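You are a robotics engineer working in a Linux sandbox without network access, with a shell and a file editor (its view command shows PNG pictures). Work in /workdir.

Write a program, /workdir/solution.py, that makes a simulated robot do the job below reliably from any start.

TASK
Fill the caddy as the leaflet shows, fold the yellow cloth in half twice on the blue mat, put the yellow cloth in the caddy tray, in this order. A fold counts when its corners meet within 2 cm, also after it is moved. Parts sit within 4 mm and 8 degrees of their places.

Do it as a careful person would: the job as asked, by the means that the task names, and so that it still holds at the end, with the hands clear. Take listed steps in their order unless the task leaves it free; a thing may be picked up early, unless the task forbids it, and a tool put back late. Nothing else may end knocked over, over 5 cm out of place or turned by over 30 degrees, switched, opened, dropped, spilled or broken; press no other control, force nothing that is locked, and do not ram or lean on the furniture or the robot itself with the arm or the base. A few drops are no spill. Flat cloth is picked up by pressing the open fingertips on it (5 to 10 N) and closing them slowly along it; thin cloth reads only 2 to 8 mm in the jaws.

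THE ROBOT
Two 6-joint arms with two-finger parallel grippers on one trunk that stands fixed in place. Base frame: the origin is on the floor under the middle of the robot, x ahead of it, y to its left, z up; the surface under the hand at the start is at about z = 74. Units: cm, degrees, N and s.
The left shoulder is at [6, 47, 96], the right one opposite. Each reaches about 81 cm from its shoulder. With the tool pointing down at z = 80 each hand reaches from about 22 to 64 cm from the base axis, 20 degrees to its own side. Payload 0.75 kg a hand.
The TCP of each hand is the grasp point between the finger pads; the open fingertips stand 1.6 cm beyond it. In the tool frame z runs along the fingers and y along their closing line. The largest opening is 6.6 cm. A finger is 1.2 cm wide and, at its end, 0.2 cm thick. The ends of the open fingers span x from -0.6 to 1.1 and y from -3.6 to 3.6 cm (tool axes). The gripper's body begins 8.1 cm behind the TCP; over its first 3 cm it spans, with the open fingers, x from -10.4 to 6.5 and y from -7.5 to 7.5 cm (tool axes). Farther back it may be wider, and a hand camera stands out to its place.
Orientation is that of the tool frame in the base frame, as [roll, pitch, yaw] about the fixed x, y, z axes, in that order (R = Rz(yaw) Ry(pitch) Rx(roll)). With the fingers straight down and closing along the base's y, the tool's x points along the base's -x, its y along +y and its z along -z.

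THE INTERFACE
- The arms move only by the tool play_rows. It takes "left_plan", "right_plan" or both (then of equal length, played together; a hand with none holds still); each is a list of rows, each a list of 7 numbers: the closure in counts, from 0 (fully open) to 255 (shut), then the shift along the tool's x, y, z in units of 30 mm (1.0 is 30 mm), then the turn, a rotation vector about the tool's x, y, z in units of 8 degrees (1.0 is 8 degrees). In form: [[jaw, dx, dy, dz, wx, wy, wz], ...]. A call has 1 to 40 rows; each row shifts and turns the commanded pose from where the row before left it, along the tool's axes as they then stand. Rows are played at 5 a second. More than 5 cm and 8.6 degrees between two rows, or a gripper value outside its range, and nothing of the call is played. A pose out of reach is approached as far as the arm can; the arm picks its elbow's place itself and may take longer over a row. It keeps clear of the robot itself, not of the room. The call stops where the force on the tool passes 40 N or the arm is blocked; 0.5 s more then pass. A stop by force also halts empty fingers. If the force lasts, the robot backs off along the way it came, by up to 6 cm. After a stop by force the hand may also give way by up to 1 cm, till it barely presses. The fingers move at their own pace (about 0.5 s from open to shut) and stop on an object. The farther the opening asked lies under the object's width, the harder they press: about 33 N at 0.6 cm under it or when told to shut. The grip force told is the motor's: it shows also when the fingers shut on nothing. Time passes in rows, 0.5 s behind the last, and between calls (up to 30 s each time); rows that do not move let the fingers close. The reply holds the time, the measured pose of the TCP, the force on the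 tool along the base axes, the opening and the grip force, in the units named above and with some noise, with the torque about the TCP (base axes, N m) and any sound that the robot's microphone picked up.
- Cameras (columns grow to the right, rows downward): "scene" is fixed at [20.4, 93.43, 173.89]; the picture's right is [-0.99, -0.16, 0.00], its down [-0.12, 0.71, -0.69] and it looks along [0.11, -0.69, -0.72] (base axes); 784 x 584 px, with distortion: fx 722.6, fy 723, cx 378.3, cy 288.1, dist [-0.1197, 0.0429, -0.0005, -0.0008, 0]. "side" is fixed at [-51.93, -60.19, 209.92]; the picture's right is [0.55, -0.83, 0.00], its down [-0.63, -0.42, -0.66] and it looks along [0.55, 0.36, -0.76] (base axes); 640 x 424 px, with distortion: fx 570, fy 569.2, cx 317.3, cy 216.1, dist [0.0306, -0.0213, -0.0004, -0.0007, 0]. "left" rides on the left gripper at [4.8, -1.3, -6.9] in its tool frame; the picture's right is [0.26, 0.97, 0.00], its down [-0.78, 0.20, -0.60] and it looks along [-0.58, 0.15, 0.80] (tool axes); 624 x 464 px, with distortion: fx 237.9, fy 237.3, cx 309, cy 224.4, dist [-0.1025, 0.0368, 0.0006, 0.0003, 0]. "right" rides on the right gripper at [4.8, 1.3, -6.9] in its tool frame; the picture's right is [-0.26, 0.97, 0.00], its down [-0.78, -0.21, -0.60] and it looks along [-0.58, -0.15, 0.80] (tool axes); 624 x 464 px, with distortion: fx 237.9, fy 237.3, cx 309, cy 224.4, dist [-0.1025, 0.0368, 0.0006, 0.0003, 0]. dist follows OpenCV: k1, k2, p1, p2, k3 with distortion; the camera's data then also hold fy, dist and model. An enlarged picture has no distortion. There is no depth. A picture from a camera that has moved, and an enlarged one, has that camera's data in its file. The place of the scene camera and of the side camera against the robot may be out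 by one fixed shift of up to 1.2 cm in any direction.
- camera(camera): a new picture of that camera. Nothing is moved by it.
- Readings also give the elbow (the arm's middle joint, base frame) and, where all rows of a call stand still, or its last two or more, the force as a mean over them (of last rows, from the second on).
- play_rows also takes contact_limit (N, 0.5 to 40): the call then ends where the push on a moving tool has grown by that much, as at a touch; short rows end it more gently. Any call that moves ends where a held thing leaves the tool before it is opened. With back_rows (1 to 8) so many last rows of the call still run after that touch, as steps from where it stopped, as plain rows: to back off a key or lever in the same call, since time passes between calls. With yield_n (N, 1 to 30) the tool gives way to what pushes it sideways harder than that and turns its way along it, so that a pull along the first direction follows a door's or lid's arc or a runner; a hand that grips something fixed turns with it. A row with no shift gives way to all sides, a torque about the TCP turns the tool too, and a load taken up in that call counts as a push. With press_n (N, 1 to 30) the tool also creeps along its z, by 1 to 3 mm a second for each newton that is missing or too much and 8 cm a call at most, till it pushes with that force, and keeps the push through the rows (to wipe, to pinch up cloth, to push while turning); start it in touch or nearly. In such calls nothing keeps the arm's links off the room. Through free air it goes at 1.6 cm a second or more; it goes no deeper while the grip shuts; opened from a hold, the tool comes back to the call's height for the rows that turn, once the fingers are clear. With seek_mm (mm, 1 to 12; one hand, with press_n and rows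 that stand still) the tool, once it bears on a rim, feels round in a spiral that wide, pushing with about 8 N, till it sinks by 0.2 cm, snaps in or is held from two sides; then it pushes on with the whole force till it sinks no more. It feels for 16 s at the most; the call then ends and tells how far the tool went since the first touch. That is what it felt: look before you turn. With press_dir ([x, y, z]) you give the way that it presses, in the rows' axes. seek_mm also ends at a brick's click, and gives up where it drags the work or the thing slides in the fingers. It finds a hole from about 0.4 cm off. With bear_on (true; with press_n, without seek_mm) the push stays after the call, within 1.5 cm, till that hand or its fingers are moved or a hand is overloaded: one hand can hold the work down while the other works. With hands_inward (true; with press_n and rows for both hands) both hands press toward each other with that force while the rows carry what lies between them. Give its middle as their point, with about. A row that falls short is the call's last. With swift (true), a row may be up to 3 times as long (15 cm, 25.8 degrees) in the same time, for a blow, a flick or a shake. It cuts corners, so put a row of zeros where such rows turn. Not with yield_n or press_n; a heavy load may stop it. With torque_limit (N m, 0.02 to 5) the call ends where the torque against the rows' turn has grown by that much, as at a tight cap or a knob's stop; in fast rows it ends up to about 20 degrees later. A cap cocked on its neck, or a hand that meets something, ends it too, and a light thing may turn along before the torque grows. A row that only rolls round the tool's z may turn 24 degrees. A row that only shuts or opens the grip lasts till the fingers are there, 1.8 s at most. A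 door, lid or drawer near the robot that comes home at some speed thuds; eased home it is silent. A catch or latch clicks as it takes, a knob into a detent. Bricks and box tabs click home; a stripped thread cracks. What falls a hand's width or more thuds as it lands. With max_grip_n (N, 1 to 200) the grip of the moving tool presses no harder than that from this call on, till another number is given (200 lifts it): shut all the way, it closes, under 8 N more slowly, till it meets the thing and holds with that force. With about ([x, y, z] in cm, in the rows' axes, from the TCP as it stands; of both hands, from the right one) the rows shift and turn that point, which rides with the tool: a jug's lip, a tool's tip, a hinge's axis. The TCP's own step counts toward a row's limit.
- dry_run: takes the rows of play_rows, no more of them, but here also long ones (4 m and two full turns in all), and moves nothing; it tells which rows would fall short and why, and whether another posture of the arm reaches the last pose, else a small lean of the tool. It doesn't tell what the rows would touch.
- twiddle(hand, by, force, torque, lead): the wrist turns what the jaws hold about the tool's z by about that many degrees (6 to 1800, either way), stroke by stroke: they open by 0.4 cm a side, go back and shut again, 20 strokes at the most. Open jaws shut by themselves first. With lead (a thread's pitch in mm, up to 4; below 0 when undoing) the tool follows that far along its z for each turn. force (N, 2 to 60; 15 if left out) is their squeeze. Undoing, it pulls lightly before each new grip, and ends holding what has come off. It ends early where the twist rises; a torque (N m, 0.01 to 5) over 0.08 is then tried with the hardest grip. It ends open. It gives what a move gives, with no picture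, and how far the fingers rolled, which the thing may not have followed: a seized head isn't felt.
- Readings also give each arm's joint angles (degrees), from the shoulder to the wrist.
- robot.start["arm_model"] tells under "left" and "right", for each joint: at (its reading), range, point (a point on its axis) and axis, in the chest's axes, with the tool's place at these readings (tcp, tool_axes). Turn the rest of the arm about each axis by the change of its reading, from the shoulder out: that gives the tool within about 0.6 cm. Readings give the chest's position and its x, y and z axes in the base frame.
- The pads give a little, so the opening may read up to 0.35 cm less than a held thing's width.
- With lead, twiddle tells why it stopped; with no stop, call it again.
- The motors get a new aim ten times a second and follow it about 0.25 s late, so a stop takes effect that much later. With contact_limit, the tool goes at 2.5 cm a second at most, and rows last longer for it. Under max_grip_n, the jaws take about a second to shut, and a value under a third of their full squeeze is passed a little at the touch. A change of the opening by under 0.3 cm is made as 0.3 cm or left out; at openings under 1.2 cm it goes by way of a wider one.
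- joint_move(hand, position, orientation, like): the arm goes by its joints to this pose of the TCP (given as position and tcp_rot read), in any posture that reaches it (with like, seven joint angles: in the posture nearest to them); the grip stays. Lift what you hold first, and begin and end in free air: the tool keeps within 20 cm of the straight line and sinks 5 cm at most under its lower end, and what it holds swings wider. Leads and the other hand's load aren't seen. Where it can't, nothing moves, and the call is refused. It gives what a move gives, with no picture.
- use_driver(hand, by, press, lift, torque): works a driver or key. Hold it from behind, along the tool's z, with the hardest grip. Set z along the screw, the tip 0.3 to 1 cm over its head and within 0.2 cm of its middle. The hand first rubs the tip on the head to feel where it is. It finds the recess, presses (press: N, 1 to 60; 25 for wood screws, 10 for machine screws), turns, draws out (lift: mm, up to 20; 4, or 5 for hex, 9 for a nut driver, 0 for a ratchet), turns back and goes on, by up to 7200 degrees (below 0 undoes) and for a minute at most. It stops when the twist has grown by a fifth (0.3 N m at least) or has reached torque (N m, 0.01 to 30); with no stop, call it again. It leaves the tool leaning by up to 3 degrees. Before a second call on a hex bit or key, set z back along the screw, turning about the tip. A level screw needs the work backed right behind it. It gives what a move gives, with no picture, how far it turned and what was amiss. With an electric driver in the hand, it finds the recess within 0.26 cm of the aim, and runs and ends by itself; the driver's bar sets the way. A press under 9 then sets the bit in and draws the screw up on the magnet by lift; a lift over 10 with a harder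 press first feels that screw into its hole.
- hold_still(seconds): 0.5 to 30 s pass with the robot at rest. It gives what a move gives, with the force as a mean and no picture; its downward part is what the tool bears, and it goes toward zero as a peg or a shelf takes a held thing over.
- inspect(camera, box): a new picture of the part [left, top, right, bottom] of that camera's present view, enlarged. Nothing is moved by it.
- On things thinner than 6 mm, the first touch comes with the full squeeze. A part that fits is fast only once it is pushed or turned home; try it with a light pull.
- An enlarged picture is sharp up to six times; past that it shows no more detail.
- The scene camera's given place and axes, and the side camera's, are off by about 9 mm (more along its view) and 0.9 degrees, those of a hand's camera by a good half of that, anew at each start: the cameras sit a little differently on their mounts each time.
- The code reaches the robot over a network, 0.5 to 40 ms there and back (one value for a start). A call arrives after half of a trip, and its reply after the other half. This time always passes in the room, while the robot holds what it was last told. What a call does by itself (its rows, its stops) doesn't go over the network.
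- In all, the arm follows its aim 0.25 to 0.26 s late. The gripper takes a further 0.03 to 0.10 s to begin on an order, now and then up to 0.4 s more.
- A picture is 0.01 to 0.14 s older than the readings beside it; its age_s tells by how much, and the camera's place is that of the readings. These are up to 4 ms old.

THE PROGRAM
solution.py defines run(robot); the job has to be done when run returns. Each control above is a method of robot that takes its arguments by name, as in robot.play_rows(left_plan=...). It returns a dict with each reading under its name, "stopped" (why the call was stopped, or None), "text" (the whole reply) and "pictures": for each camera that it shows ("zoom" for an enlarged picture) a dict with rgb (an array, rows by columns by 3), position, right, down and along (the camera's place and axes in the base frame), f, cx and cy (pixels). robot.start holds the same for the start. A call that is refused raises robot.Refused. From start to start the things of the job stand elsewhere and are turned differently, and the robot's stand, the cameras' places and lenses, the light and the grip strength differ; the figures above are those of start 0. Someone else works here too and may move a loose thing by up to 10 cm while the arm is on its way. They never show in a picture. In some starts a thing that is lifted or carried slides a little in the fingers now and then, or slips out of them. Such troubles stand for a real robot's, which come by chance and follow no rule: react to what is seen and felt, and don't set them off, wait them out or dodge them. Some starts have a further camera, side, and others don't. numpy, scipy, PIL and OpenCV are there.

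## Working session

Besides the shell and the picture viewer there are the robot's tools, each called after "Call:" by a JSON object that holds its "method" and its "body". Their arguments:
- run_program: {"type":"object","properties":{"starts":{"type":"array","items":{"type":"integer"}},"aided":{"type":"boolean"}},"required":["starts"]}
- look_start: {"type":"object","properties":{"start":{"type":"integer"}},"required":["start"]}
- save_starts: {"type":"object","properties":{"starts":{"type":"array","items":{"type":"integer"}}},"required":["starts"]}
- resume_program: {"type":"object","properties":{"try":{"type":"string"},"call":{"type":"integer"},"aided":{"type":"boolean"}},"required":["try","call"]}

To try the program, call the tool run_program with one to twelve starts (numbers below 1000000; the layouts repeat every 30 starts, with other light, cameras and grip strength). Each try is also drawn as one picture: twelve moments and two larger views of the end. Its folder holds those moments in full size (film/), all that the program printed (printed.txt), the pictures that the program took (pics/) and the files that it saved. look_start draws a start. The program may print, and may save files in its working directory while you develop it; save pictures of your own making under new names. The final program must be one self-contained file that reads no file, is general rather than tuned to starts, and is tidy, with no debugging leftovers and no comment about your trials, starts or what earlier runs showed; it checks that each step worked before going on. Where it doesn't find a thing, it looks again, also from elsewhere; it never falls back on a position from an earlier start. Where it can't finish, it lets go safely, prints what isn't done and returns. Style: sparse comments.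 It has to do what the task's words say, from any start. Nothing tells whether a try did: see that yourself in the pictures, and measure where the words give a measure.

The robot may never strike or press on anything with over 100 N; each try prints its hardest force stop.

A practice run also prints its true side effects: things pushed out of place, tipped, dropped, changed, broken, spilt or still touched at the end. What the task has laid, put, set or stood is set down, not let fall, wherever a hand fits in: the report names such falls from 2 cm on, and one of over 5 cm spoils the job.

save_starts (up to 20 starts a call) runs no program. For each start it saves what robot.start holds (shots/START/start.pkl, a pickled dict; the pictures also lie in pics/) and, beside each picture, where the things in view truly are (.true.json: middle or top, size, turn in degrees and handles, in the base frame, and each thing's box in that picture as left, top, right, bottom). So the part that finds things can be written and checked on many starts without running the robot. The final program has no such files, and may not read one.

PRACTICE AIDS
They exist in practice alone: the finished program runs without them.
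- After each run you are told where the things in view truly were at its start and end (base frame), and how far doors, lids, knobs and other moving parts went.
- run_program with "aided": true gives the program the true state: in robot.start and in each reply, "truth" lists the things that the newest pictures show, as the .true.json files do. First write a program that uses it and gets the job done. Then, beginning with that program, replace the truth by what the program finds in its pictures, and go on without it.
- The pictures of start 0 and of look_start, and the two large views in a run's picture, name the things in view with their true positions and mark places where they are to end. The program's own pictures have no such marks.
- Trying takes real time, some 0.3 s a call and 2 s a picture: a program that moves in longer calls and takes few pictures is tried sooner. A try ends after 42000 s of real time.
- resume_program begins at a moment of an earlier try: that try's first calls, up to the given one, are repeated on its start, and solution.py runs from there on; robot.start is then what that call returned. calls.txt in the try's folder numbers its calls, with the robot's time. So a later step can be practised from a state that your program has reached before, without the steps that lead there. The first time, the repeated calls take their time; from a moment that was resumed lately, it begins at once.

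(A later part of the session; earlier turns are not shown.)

```bash
cd /workdir; ls; ls src dev; wc -l src/*; cp -r src /tmp/src_ctx23; cat src/p7_fold.py
```

```text
__pycache__
dev
pics
runs
shots
solution.py
src
start0
view
dev:
bench.py
bk.py
bn.py
c1.py
c1x.py
c2x.py
cc.py
cd.py
ci.py
cl.py
cov.py
cr.py
cs.py
cs2.py
ct.py
cu.py
cy.py
e1.py
e2.py
e3.py
ed.py
ex.py
f2.py
f2x.py
fa.py
fake.py
fe.py
fell.py
fh.py
fl.py
fric.py
g2.py
go.py
gr.py
hg.py
hook.py
ic.py
ie.py
it.py
jumps.py
kin.py
kin2.py
lc.py
lf.py
lf0.py
lib0.py
lint.py
meas1.py
mk.sh
mont.py
ms.py
mv.py
nc.py
off.py
p4_old.txt
p5_old.txt
p6_layfold.txt
p7_layfold.txt
p7_old.txt
pg.py
pics.py
plans.py
rc.py
res.py
rs.py
s1.py
s2.py
s3.py
sc.py
sl.py
st.py
st37.py
st55.py
state.py
sx.py
t1.py
t10.py
t11.py
t12.py
t13.py
t14.py
t2.py
t3.py
t4.py
t5.py
t6.py
t7.py
t8.py
t9.py
te.py
tg.py
tp.py
tr.py
trk.py
truth.py
tt.py
tv.py
v.sh
vw.py
x1.py
x2.py
x3.py
x4.py
x5.py
x6.py
x7.py
xa.py
xb.py
xe.py
xf.py
xg.py
xl.py
xl2.py
xs.py
xt.py
y1.py
y2.py
zm.py
zs.py

src:
p1_core.py
p2_view.py
p3_survey.py
p4_items.py
p4b_table.py
p5_caddy.py
p6_cloth.py
p7_fold.py
   327 src/p1_core.py
   114 src/p2_view.py
   271 src/p3_survey.py
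   119 src/p4_items.py
   118 src/p4b_table.py
   225 src/p5_caddy.py
   282 src/p6_cloth.py
   582 src/p7_fold.py
  2038 total


# ---------------------------------------------------------------- folding

# How the right and left hand hold an edge: their distance, how they point inward and where their cameras are.
Hold = namedtuple("Hold", "span splays cameras", defaults=((20, -20), (-1, 1)))
# The middle of the front edge of the robot's own stand. Cloth is drawn over it, and taken where it sticks out.
EDGE = np.array([STAND_FRONT, 2, 0])
# The strip's way down (short of its place, height). Its edges drag before the rest lands, which keeps them together.
LANDING = np.array([(-23, 14.5), (-21, 12.6), (-18, 11.2), (-12, 10.4), (-6, 4.5), (-2.5, 2), (0, 1.5)])


def arc(radius, *elevations):
    return [radius * heading(180 - elevation) for elevation in elevations]


class Folding:
    """The bench is where both hands can spread the cloth: x runs away from its near right corner, y to the left."""

    def __init__(self, table):
        self.table, self.left, self.right, self.tried = table, table.left, table.right, []
        left, right, aside = self.left, self.right, heading(table.caddy[2])
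        shift = min((0, 3, 5, 7, 9), key=lambda s: self.choose_bench(table.caddy + [*s * aside, 0])[0] + 6 * (s > 0) + s)
        if shift:
            table.shift_caddy(shift * aside)
        self.bench = self.choose_bench(table.caddy)[1]
        self.yaw = self.bench[2]
        most = int(bearing(left.outward(self.at(2, 12)))) + 40
        self.quarter = self.choose_place(table.caddy, CLOTH / 2, [(right, (13, 2), 73), (right, (3, 2), 68)], [(-10.5, 0)], (most - 15, most))[1]
        self.splays = np.interp(norm(self.quarter[:2] - right.shoulder[:2]), (52, 68), (38, 60)), -60
        self.tray = np.r_[placed(table.caddy, [0, TRAY_ROW]), table.caddy[2]]
        self.retake = self.take_from_mat

    def choose_bench(self, caddy):
        reaches = [(self.right, (0, 2), 65), (self.right, (CREASE, -12.6), 57.5), (self.right, (31, 2.4), 79),
                   (self.left, (25, 16), 68), (self.left, (9, 15), 56)]
        return self.choose_place(caddy, CLOTH, reaches, [(-10, 0), (-10, CLOTH)], (-15, 22))

    def choose_place(self, caddy, size, reaches, overhangs, yaws):
        """The cost and the place of the near right corner where a square of this size had best lie.

        Reaches are points that an arm must get to, each with its greatest distance from the shoulder.
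        Overhangs are points that must stay in front of the robot's stand.
        """
        mat, options = self.table.mat, []
        spots = grid(mat[:2] - size / 2, 22, 1.0).reshape(-1, 1, 2)
        for yaw in range(*yaws, 3):
            def at(points):
                return spots + placed(np.array([0, 0, yaw]), points)

            rim = at(np.linspace(CORNERS, np.roll(CORNERS, 1, 0), 4, endpoint=False).reshape(-1, 2) * size / CLOTH)
            beyond = np.hstack([norm(at([point]) - arm.shoulder[:2]) - most for arm, point, most in reaches])
            cramped = np.hstack([24 - norm(rim - self.left.shoulder[:2]), STAND_FRONT - at(overhangs)[..., 0],
                                 2 - outside(caddy, CADDY_SIZE, rim), 3.3 - outside(caddy, CADDY_SIZE, rim[:, :3]),
                                 -MAT_SIZE[1] / 2 - 3 - local(mat, rim)[..., 1]])
            cost = (40 * np.maximum(cramped, 0).sum(-1) + 350 / size ** 2 * np.maximum(outside(mat, MAT_SIZE, rim) + 2, 0).sum(-1)
                    + (10 * np.maximum(beyond, 0) + 0.1 * np.maximum(beyond + 5, 0) ** 2).sum(-1))
            options.append((cost.min(), np.r_[spots[cost.argmin(), 0], yaw]))
        return min(options, key=first)

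    def at(self, x, y, z=0):
        return placed(self.bench, [x, y, MAT_TOP + z])

    def clear(self, arm, tool, room=2, hand=hand_points(2.5)):
        """The pose, raised until the hand is clear of what stands on the table."""
        options = (shifted(tool, z=z) for z in range(16))
        return next((t for t in options if self.table.room(arm, t, hand) > room), tool)

    def stand_by(self):
        arm, rest = self.right, pose((32, -28), 97, 40)
        if norm(arm.pose[:3] - rest[:3]) > 4:
            arm.move(raised(arm.pose, CLEAR - 4), raised(shifted(arm.pose, -6 * arm.outward(arm.pose)), CLEAR))
            arm.swing(rest)

    def peer(self, arm, point, distance, turn=0):
        """Look at the point from as nearly straight above as the arm can."""
        ahead = arm.outward(point)
        point = point[:2] - 0.1 * distance * heading(bearing(ahead) + turn)
        stances = [facing(at_height(point, TABLE), distance, bearing(ahead) + turn, tilt * ahead)
                   for tilt in range(-10, 61, 5)]
        stance = next((s for s in stances if arm.reaches(s, 58)), within_reach(arm, stances[4]))
        arm.opening = arm.OPEN
        sweep({arm: [raised(arm.pose, min(stance[2], CLEAR)), self.clear(arm, stance)]}, 4)
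        return look(arm)

    def find_cloth(self, near, distance=44):
        self.stand_by()
        views, patch = [], None
        for turn, elsewhere in ((0, (14, 14)), (50, (14, -10)), (-50, (14, 38)), (0, None)):
            views.append(self.peer(self.left, near, distance, turn))
            try:
                patch = Patch(views, near)
            except Trouble:
                near = elsewhere and self.at(*elsewhere)
                continue
            if patch.bare.mean() > 0.97:
                break
            near = (patch.middle + patch.rim[~patch.bare].mean(0)) / 2
        if patch is None:
            raise Trouble("the cloth was not found")
        return patch

    def pinches(self, arm, point, ridges, count=1):
        """The best poses with both fingertips on the point, closing about square to a ridge, with their cost."""
        options = [((turn / 10) ** 2 + (tilt / 40) ** 2 + (heading(ridge) @ arm.outward(point) < -0.3), ridge + turn, tilt)
                   for ridge in ridges for turn in range(-40, 41, 8) for tilt in range(-44, 49, 4)]
        for room in (1, -0.3) if abs(outside(self.table.caddy, CADDY_SIZE, point)) > 2.2 else ():
            found = []
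            for cost, yaw, tilt in sorted(options):
                tool = tilted(at_height(point, MAT_TOP), yaw, tilt)
                if (len(found) < count and arm.stretch(tool) < 60 and arm.reaches(tool, 57.5 + abs(tilt) / 18)
                        and min(self.table.room(arm, shifted(tool, z=z), hand_points(5)) for z in (0, 6)) > room):
                    found.append((cost, tool))
            if found:
                return found
        raise Trouble(f"the {arm.name} hand does not reach the cloth")

    def pinch_pair(self, aims):
        """For each arm's point and ridge, a pose that leaves room for the other hand."""
        right, left = self.right, self.left
        rights, lefts = (self.pinches(arm, *aims[arm], 60) for arm in (right, left))
        trees = [KDTree(hand_cloud(right, tool)) for _, tool in rights]
        clouds = [np.concatenate([hand_cloud(left, shifted(tool, z=z)) for z in (0, 4, 8)]) for _, tool in lefts]
        for _, i, j in sorted((a[0] + b[0], i, j) for i, a in enumerate(rights) for j, b in enumerate(lefts)):
            if trees[i].query(clouds[j], distance_upper_bound=2.5)[0].min() > 2.5:
                return {right: rights[i][1], left: lefts[j][1]}
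        raise Trouble("there is no room for both hands")

    def reaching(self, arm, point, spin, tilt):
        """The pose with the fingertips on the point and about this tilt."""
        for (turn, room), option in product(((0, 0.3), (-10, -0.1), (-15, -0.6)), sorted(range(5, 57, 2), key=lambda t: abs(t - tilt))):
            tool = tilted(at_height(point, MAT_TOP), spin + turn, option)
            if arm.reaches(tool, 60) and self.table.room(arm, tool, hand_points(4.5)) > room:
                return tool
        raise Trouble(f"the {arm.name} hand does not reach the cloth")

    def approach(self, tools):
        """Bring the hands over these poses, the left one first."""
        left, right = self.left, self.right
        if left in tools:
            sweep({left: [raised(left.pose, TABLE + 8), shifted(tools[left], z=7)]}, 4, wait=0)
        else:
            park(left)
        if right in tools:
            right.swing(shifted(tools[right], -8 * right.outward(tools[right]), 13))
            sweep({right: [shifted(tools[right], z=7)]}, wait=0)

    def span(self):
        return norm(fingertips(self.left) - fingertips(self.right))

    def carry(self, hold, places, stops, step=4.5, ground=MAT_TOP):
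        """Move the right hand through stops (x, z and maybe a pitch) over a place, with the left one abreast."""
        paths = {self.right: [], self.left: []}
        for (x, z, *pitch), place in zip(stops, np.broadcast_to(places, (len(stops), 3))):
            point = placed(place, [x, 0, ground + z])
            for (arm, path), splay, camera, least in zip(paths.items(), hold.splays, hold.cameras, (32, 0)):
                tool = flat_hold(point, place[2], max(*pitch or [90], least), splay, 0, camera)
                path.append(self.clear(arm, reachable(arm, tool), 0.5))
                point = backed(shifted(path[-1], hold.span * heading(place[2] + 90)), -TIP)[:3]
        sweep(paths, step)

    def over_stand(self, hold, stops, step=3):
        self.carry(hold, EDGE - [0, hold.span / 2, 0], stops, step, STAND_TOP)

    def over_bench(self, hold, stops):
        self.carry(hold, np.r_[self.at(0, 2.5)[:2], self.yaw], stops, 3)

    def stretch(self, span, most):
        """Let the cloth hang from both hands and pull it taut between them."""
        left, right = self.left, self.right
        self.over_stand(Hold(span), [(9, 31)], 4.5)
        while (span := self.span()) < most:
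            way = unit(fingertips(left) - fingertips(right)) @ left.tool[:3, :3]
            right.note(left.play([left.row()] * 12, press_n=6, press_dir=way.tolist()))
            if self.span() < span + 1.3:
                mark('stretched', None, before=span, span=self.span())  # dev
                return Hold(self.span() - 1.2)
        raise Trouble("the hands do not both hold the cloth")

    def comb(self, hold, hang):
        """Draw the hanging cloth over the stand's edge, so that no corner tucks under when it is drawn this way again."""
        self.over_stand(hold, [(8, hang + 2), (5, hang - 6.5), *arc(hang - 6.5, 75, 50), *arc(hang - 5.5, 36),
                               *arc(hang + 1, 32), *arc(hang + 6, 60), (3, hang + 4)])

    def straighten(self, hold):
        """Bend the hanging strip's edges toward the robot, so that they trail when it is drawn away."""
        self.over_stand(hold, [(9, 10.5), *arc(7.5, 90, 65, 40, 20, 40, 65, 90), (9, 10.5)], 4.5)

    def put_down(self):
        """Lay whatever the hands hold on the mat and draw them back."""
        holders = [arm for arm in (self.right, self.left) if arm.opening == 0]
        if self.right not in holders:
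            self.stand_by()
        elif self.left not in holders:
            park(self.left)
        span = min(norm(fingertips(self.left) - fingertips(self.right)) - 1, 24) if len(holders) == 2 else 12
        if holders:
            high = max(*(fingertips(arm)[2] for arm in holders), STAND_TOP + 12) - MAT_TOP
            stops = (18, high), (28, max(high - 8, 16)), (24, 20), (12, 11), (1, 3)
            follow({arm: [reachable(arm, shifted(arm.pose, z=z)) for z in (3, 6, 9)] for arm in holders})
            try:
                sweep({arm: [self.clear(arm, dangling(arm, self.at(x, 3 + span * (arm is self.left), z),
                                                      self.yaw - 60 * arm.side)) for x, z in stops]
                       for arm in holders}, 4.5)
            finally:
                release(*holders)
            self.stand_by()

    def take_from_mat(self):
        """The left hand pinches the cloth where it sticks out farthest."""
        patch = self.find_cloth(self.at(13, 14)[:2])
        left, rim = self.left, patch.rim[::3]
        cost = (sum(norm(rim - spot) < 4 for spot in self.tried[-2:]) + ~patch.bare[::3] - norm(rim - patch.middle) / 50
                + 3 * (outside(self.table.caddy, CADDY_SIZE, rim) < 6) + 3 * (norm(rim - left.shoulder[:2]) > 66)
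                + 3 * (rim[:, 0] < STAND_FRONT + 10) + 2 * (outside(self.table.mat, MAT_SIZE, rim) > 3))
        spot = rim[cost.argmin()]
        self.tried.append(spot)
        inward = patch.inward(spot)
        tool = self.pinches(left, spot + 3.5 * inward, bearing(inward) + np.arange(0, 360, 90))[0][1]
        sweep({left: [shifted(tool, z=12)]}, 4, wait=0)
        pinch({left: tool}, (3.5, 4.5, 6))

    def take_from_stand(self):
        self.stand_by()
        self.take_corner(self.left, -20, 1)
        self.left.move(shifted(self.left.pose, (6, 0), 15))

    def take_from_tray(self):
        right, tray = self.right, self.tray
        park(self.left)
        patch = Patch([self.peer(right, tray, 30)], tray, FLOOR + 0.7, ["dark"])
        inside = np.minimum(KDTree(patch.rim).query(patch.points)[0], -outside(tray, TRAY_SIZE, patch.points) - 2)
        if inside.max() < 1.5:
            raise Trouble("the cloth is not in the tray")
        spot = patch.points[np.argmax(np.minimum(inside, 3) - norm(patch.points - placed(tray, [-12, -10])) / 100)]
        tool = shifted(self.pinches(right, spot, [bearing(right.outward(spot))])[0][1], z=0.7)
        sweep({right: [shifted(tool, z=10)]}, 4, wait=0)
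        pinch({right: tool}, (3.4, 4.5, 6))

    def pick_up(self):
        """One hand takes the cloth from where it was left, or else from where it is found. Gives that hand and the other."""
        for take in dict.fromkeys((self.retake, self.take_from_mat, self.take_from_stand, self.take_from_tray)):
            with suppress(Trouble):
                take()
                self.retake = self.take_from_mat
< truncated lines 396-480 >
...ear edge."""
        spots = {}
        for arm, corner, tip in zip((self.right, self.left), outline.corners[[0, 3]], outline.tips[[0, 3]]):
            corner = tip + min(norm(corner - tip), 1.5) * unit(corner - tip)
            spots[arm] = placed(np.r_[corner, outline.yaw], [3.1, -2.5 * arm.side])
        tools = self.pinch_pair({arm: (spot, [outline.yaw - 90 * arm.side]) for arm, spot in spots.items()})
        self.approach(tools)
        pinch(tools, (4, 5))

    def find_overhang(self, arm):
        """The part of the cloth that sticks out over the stand's edge."""
        stance = flat_hold(placed(EDGE, [0, 15 * arm.side, STAND_TOP + 20]), 0, 90, 0, 0, arm.side)
        arm.opening = arm.OPEN
        arm.swing(stance)
        spots = yellow_spots(look(arm), at_height(grid(EDGE[:2] + [28.7, 0], 30, 0.15)[:, :60], STAND_TOP))
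        if (spots[:, 0] > STAND_FRONT).sum() < 60:
            raise Trouble("the cloth does not stick out over the stand")
        return spots

    def take_corner(self, arm, splay, camera):
        """Get the lower finger under the overhang's corner on this arm's side and clamp it."""
        def stop(x, z, low):
            point = [STAND_FRONT + x, y - P['grip'] * arm.side, STAND_TOP + z]
            tool = flat_hold(point, 0, 180 + 18 * low, splay + low * (7.5 * camera - 22.5 * arm.side - splay), arm.OPEN, camera)
            return self.clear(arm, off_stand(arm, tool, point, room), 0.4, HAND_BODY)

        for room in (1, 1.4, 1.8):
            spots = self.find_overhang(arm)
            y = np.percentile(spots[:, 1], 50 + 49.7 * arm.side)
            out = min(spots[np.abs(spots[:, 1] - y) < 4, 0].max() - STAND_FRONT, 3.5)
            arm.swing(stop(7, 8, 0.5), wait=0)
            with suppress(Trouble):
                sweep({arm: [stop(7, -2, 1)]})
                front = np.insert(grid((y - 3 * arm.side, STAND_TOP - 4), 4.5, 0.15), 0, STAND_FRONT + out, -1)
                droop = STAND_TOP - yellow_spots(look(arm), front)[:, 2].min(initial=STAND_TOP)
                under, tip = -np.clip(droop + 1.2, 4, 6.3), max(np.hypot(out, droop) - 3, P['edge'])
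                mark('end', None, y=y, out=out, droop=droop)  # dev
                sweep({arm: [stop(5, under, 1), stop(0.7, under, 1)]}, 2, wait=0)
                sweep({arm: [stop(1.1, -2, 1), stop(1.6, -0.3, 1), stop(1.6, 0.6, 0.8), stop(1.6, 0.6, 0), stop(tip, 0.6, 0)]}, 0.8)
                arm.settle(stop(tip, 0.6, 0), 0.25, 2, height=0.4)
                clamp(arm)
                mark('shut', arm, gap=10 * arm.gap)  # dev
                return check_hold(arm)
            arm.jaws(arm.OPEN)
            arm.move(shifted(arm.pose, (6, 0)), shifted(arm.pose, (6, 0), 12))
        raise Trouble(f"the {arm.name} hand does not get hold of a corner")

    def take_corners(self, hold):
        """One hand after the other changes over to the overhang's corners, and they lift the cloth off the stand."""
        for arm, splay, camera in zip((self.right, self.left), hold.splays, hold.cameras):
            check_hold(self.left, self.right)
            release(arm)
            self.take_corner(arm, splay, camera)
        hold = hold._replace(span=self.span())
        self.carry(hold, [STAND_FRONT, fingertips(self.right)[1], 0],
                   [(1, 3.5, 170), (1, 10, 145), (8, 12, 135), (14, 17, 125), (14, 25, 100)], 3, STAND_TOP)
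        mark('up', self.left)  # dev
        return hold

    def drag(self, hold, right, left):
        """Draw the hanging cloth onto the stand until the hands are so far behind its edge."""
        yaw = np.degrees(np.arctan((left - right) / hold.span))
        stops = np.array([(5, 31), (5, 17), *arc(17, 75, 50, 25), *arc(right, 4)])
        self.carry(hold, [EDGE + [x, -hold.span / 2, -yaw * x / right] for x, _ in stops], stops * [0, 1], 3.5, STAND_TOP)
        check_hold(self.left, self.right)

    def measure_hang(self, hold):
        """How long the cloth is below the right and the left hand, by how far it trails on the stand."""
        self.drag(hold, 28, 28)
        behind = {arm: fingertips(arm) for arm in (self.right, self.left)}
        self.over_stand(hold, [(-22, 7), (-15, 14)])
        hangs = []
        for arm, tips in behind.items():
            spots = yellow_spots(look(arm), at_height(grid(tips[:2] + [23, 3 * arm.side], 8, 0.2), STAND_TOP + 0.2))
            hangs.append(np.max(spots[:, 0] - tips[0], initial=17))
        mark('tail', None, hangs=hangs, span=hold.span, behind=[t[0] for t in behind.values()])  # dev
        self.over_stand(hold, [(-13, 32)], 4.5)
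        return np.array(hangs)

    def square_up(self):
        """Change the held edge for the opposite one, by way of the stand, until the hands hold two true corners."""
        left, right, hold = self.left, self.right, Hold(min(self.span() - 3, 22))
        sweep({arm: [dangling(arm, at_height(fingertips(arm), 93), arm.pose[5])] for arm in (left, right)}, 4, wait=0)
        for count in range(7):
            hold = self.stretch(hold.span - 1, CLOTH + 4)
            hangs = self.measure_hang(hold)
            if count >= P['rounds'] and 23 < hold.span < 26.5 and np.abs(hangs - 25.8).max() < 2:
                return hold, hangs.mean()
            self.drag(hold, *hangs - P['out'])
            mark('landed', None)  # dev
            hold = self.take_corners(hold)
        raise Trouble("the cloth does not hang straight")

    def smooth(self, corner, tip, diagonal):
        """One fingertip holds the cloth while the other strokes it out, from its tip to the corner's place."""
        way, options = unit(unit(corner - tip) + diagonal), []
        spot = corner - max(2.2 * norm(corner - tip) + 1.4, P['iron']) * way
        for arm in (self.left, self.right):
            with suppress(Trouble):
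                cost, tool = self.pinches(arm, spot + 3.3 * way, bearing(way) + np.array([90, -90]))[0]
                options.append((cost + 3 * (arm is self.right), arm, tool))
        if options:
            _, arm, tool = min(options, key=first)
            side = np.sign(pose_frame(tool)[:2, 1] @ way)
            way = side * unit(pose_frame(tool)[:2, 1])
            tools = {arm: shifted(tool, -2.6 * way)}
            self.approach(tools)
            touch(tools, 1.3, 4)
            press({arm: rocking(arm, slope(arm) - 3 * side) + stroke(arm, 2.6 * way, arm.OPEN, 6)
                   + rocking(arm, 4.5 * side)}, 4)
            arm.move(shifted(arm.pose, z=4))

    def smooth_corners(self):
        """Stroke out the corners for as long as that helps. Gives the cloth and how far it is from flat."""
        before, near = np.full(4, 5.5), self.at(13, 14)[:2]
        while True:
            patch = self.find_cloth(near)
            place = patch.square(patch.outline(self.yaw))
            corners = placed(place, CORNERS)
            tips = patch.nearest(corners)
            lacks = norm(corners - tips)
            off = np.abs(outside(np.r_[corners.mean(0), place[2]], CLOTH, patch.rim))
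            mark('seen', None, lacks=lacks, off=np.percentile(off, (50, 98)), place=place, area=patch.area / 8.7)  # dev
            worst = np.argmax(lacks * (lacks < before - 0.3))
            if not P['lack'] < lacks[worst] < before[worst] - 0.3 or np.median(off) > 0.5:
                return patch, max(*lacks, np.percentile(off, 98))
            before[worst], near = lacks[worst], placed(place, [13, 14])
            self.smooth(corners[worst], tips[worst], unit(corners[worst] - corners.mean(0)))

    def lay_flat(self):
        self.lay_triangle(self.take_diagonal(*self.pick_up()))
        self.open_triangle()
        for count in range(4):
            hold, hang = self.square_up()
            P['comb'] and self.comb(hold, hang + 1.5)
            self.over_bench(hold, [(31, 31), (31, 27.5), (28, 26), (23, 24), (13, 15, 75), (5, 5, 60), (2, 1.3, 60)])
            self.left.opening = self.right.opening = 1.5
            self.over_bench(hold, [(2, 1.3, 60), (2, 1.3, 60), (-2, 0.9, 100), (-2, 11, 100)])
            patch, off = self.smooth_corners()
            mark('smoothed', None, near=off, area=patch.area / 8.7)  # dev
            if off < P['flat'] + 0.1 * count:
                return patch
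            self.take_hem(patch.outline(self.yaw))
        raise Trouble("the cloth does not lie flat")

    def first_fold(self, patch):
        """Lift the cloth by both ends of its middle line, so that its halves hang together, and lay them on the mat."""
        arms = right, left = self.right, self.left
        place = patch.square(patch.outline(self.yaw))
        tools = {right: self.reaching(right, placed(place, [P['crease'], 2.7]), place[2] + 90, 45),
                 left: self.reaching(left, placed(place, [P['crease'], CLOTH - 3]), place[2] - 90, 9)}
        self.approach(tools)
        pinch(tools, [4.5])
        sweep({arm: [shifted(arm.pose, z=MAT_TOP + 15 - fingertips(arm)[2])] for arm in arms}, 2)
        hold = Hold(CLOTH - 5.9, [-arm.side * norm(arm.pose[3:5]) for arm in arms])
        mark('hung1', None, span=self.span(), leans=hold.splays)  # dev
        self.straighten(hold)
        self.over_bench(hold, LANDING + [15, 0])
        check_hold(left, right)
        mark('lay1', None)  # dev
        return hold

    def change_grip(self, hold):
        """Rest the strip on the stand with its right end sticking out, and take it by that end."""
        left, right, out = self.left, self.right, P['over'] - 2.7
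        sweep({arm: [reachable(arm, shifted(arm.pose, z=z)) for z in (6, 16)] for arm in (right, left)}, 2)
        self.straighten(hold)
        turns = np.array([(9, -12, 0, 15), (7, -13, 30, 15), (3, -14, 60, 15)] + [(out, 8 + y, 90, z) for y, z in LANDING])
        self.carry(hold, turns[:, :3] + [STAND_FRONT, 0, 0], turns[:, 2:] * [0, 1], 3, STAND_TOP)
        mark('strip', None)  # dev
        return self.take_corners(Hold(0, self.splays, (-1, -1)))

    def second_fold(self, hold):
        """Lay half of the hanging strip on the mat and bring the held corners down on the free ones."""
        def along(place, stops, step):
            self.carry(hold._replace(span=hold.span + P['taut']), np.r_[placed(place, [0, P['aside']]), place[2]], stops, step)
            check_hold(left, right)

        left, right, place, hang = self.left, self.right, self.quarter, CLOTH - 1.6
        back = -min(9, place[0] - STAND_FRONT - 5)
        along(place, [(back, hang + 3)], 4)
        mark('hung2', None)  # dev
        along(place, [(back, hang), (back + 3.5, hang - 1.2, 92), (back + 9, hang - 2.5, 95), (9, hang - 4.5, 98),
                      (13, hang - 8.4, 105), (15.5, 14, 100), (13.5, 12.3, 75), (11, 10.3, 58), (9, 8.5, 45)], 2)
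        corner = Patch([look(right), look(left)], place, MAT_TOP + 0.5).corner(heading(place[2] - 135), place[:2], 8)
        turn = wrap(bearing(corner.inward) - 45 - place[2])
        mark('laid', None, corner=corner.point, off=local(place, corner.point), blunt=corner.blunt, turn=turn)  # dev
        if corner.blunt > P['blunt']:
            raise Trouble("the strip's free end does not lie flat")
        target = np.r_[corner.point, place[2] + 0.7 * np.clip(turn, -20, 20)]
        along(target, [(5, 5.7, 30), (P['short'], 3.3, 10), (P['short'], P['low'], 0)], 1.5)
        mark('down', left)  # dev
        unclamp(left, right)
        return self.find_square(np.r_[placed(target, [7, 7]), target[2]])

    def find_square(self, near):
        self.stand_by()
        outline = Patch([self.peer(self.left, near, 26)], near, MAT_TOP + 0.5).outline(near[2])
        mark('square', None, sides=outline.sides, lack=norm(outline.tips - outline.corners), yaw=outline.yaw)  # dev
        if np.abs(outline.sides - CLOTH / 2).max() > P['square']:
            raise Trouble("the second fold is not even")
        return np.r_[outline.corners.mean(0), outline.yaw]

    def slide(self, arm, square, goal):
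        """The open fingertips push the folded cloth to another place."""
        way, turn = goal[:2] - square[:2], wrap(goal[2] - square[2])
        far = max(square[:2], goal[:2], key=lambda point: norm(point - arm.shoulder[:2]))
        tools = {arm: shifted(self.pinches(arm, far, [bearing(arm.outward(far)) - turn / 2])[0][1], square[:2] - far, 0.5)}
        self.approach(tools)
        touch(tools, arm.OPEN, 3)
        press({arm: gliding(arm, way, turn)}, 3)
        arm.move(shifted(arm.pose, z=5))

    def launch(self, tray):
        """The folded cloth's place in front of the tray, with its closed corner toward the right hand."""
        for offset in (-19, -8.5), (-19, -7), (-19, -5), (-17, -10), (-15, -11), (-13, -13):
            spot = placed(tray, offset)
            with suppress(Trouble):
                way = self.pinches(self.right, spot + self.right.outward(spot), [bearing(spot - tray[:2])])[0][1][5]
                place = np.r_[spot + P['beak'] * heading(way), way + 135]
                if place[0] > STAND_FRONT + 12:
                    return place
        raise Trouble("the right hand does not reach past the caddy")

    def store(self, square):
        """Pinch the folded cloth at its closed corner and draw it low over the wall, so that it trails into the tray."""
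        right, tray = self.right, self.tray
        goal = self.launch(tray)
        self.slide(min(self.left, right, key=lambda arm: norm(goal[:2] - arm.shoulder[:2])), square, goal)
        square = self.find_square(goal)
        spot = square[:2] + P['beak'] * heading(square[2] + 45)
        tool = self.pinches(right, spot, [square[2] - 135])[0][1]
        self.approach({right: tool})
        pinch({right: tool}, (P['wide'], right.OPEN))
        way, stops = tray[:2] + (P['beak'] + 0.5) * unit(tray[:2] - spot) - spot, []
        turn = wrap(bearing(way) - square[2] - 40)
        for share, z in (0, P['lift'] - 1), (0.12, P['lift']), (0.3, P['lift']), (0.5, P['lift'] - 1), (0.7, 2.8), (0.85, 2.1), (1, 1.2):
            point, spin = at_height(spot + share * way, TABLE + z), tool[5] + turn * (1 - np.exp(-3 * share))
            stops.append(self.clear(right, dangling(right, point, spin, (1 - share) * tool[3:5]), 0.8))
        self.retake = self.take_from_tray
        sweep({right: stops}, 1.5)
        mark('drawn', right, gap=10 * right.gap)  # dev
        release(right)
        patch = Patch([self.peer(right, tray, 30)], tray, FLOOR + 0.7, ["dark"])
        over, outline = outside(tray, TRAY_SIZE, patch.rim).max(), patch.outline(bearing(way) - 45)
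        mark('stored', None, over=over, area=patch.area, sides=outline.sides, lack=norm(outline.tips - outline.corners), yaw=outline.yaw - tray[2], mid=local(tray, patch.middle))  # dev
        if over > 0.5 or not 0.2 < patch.area / CLOTH ** 2 < 0.28:
            raise Trouble("the cloth does not lie folded in the tray")
        self.stand_by()

    def fold_and_store(self):
        strip = self.first_fold(self.lay_flat())
        self.store(self.second_fold(self.change_grip(strip)))
```

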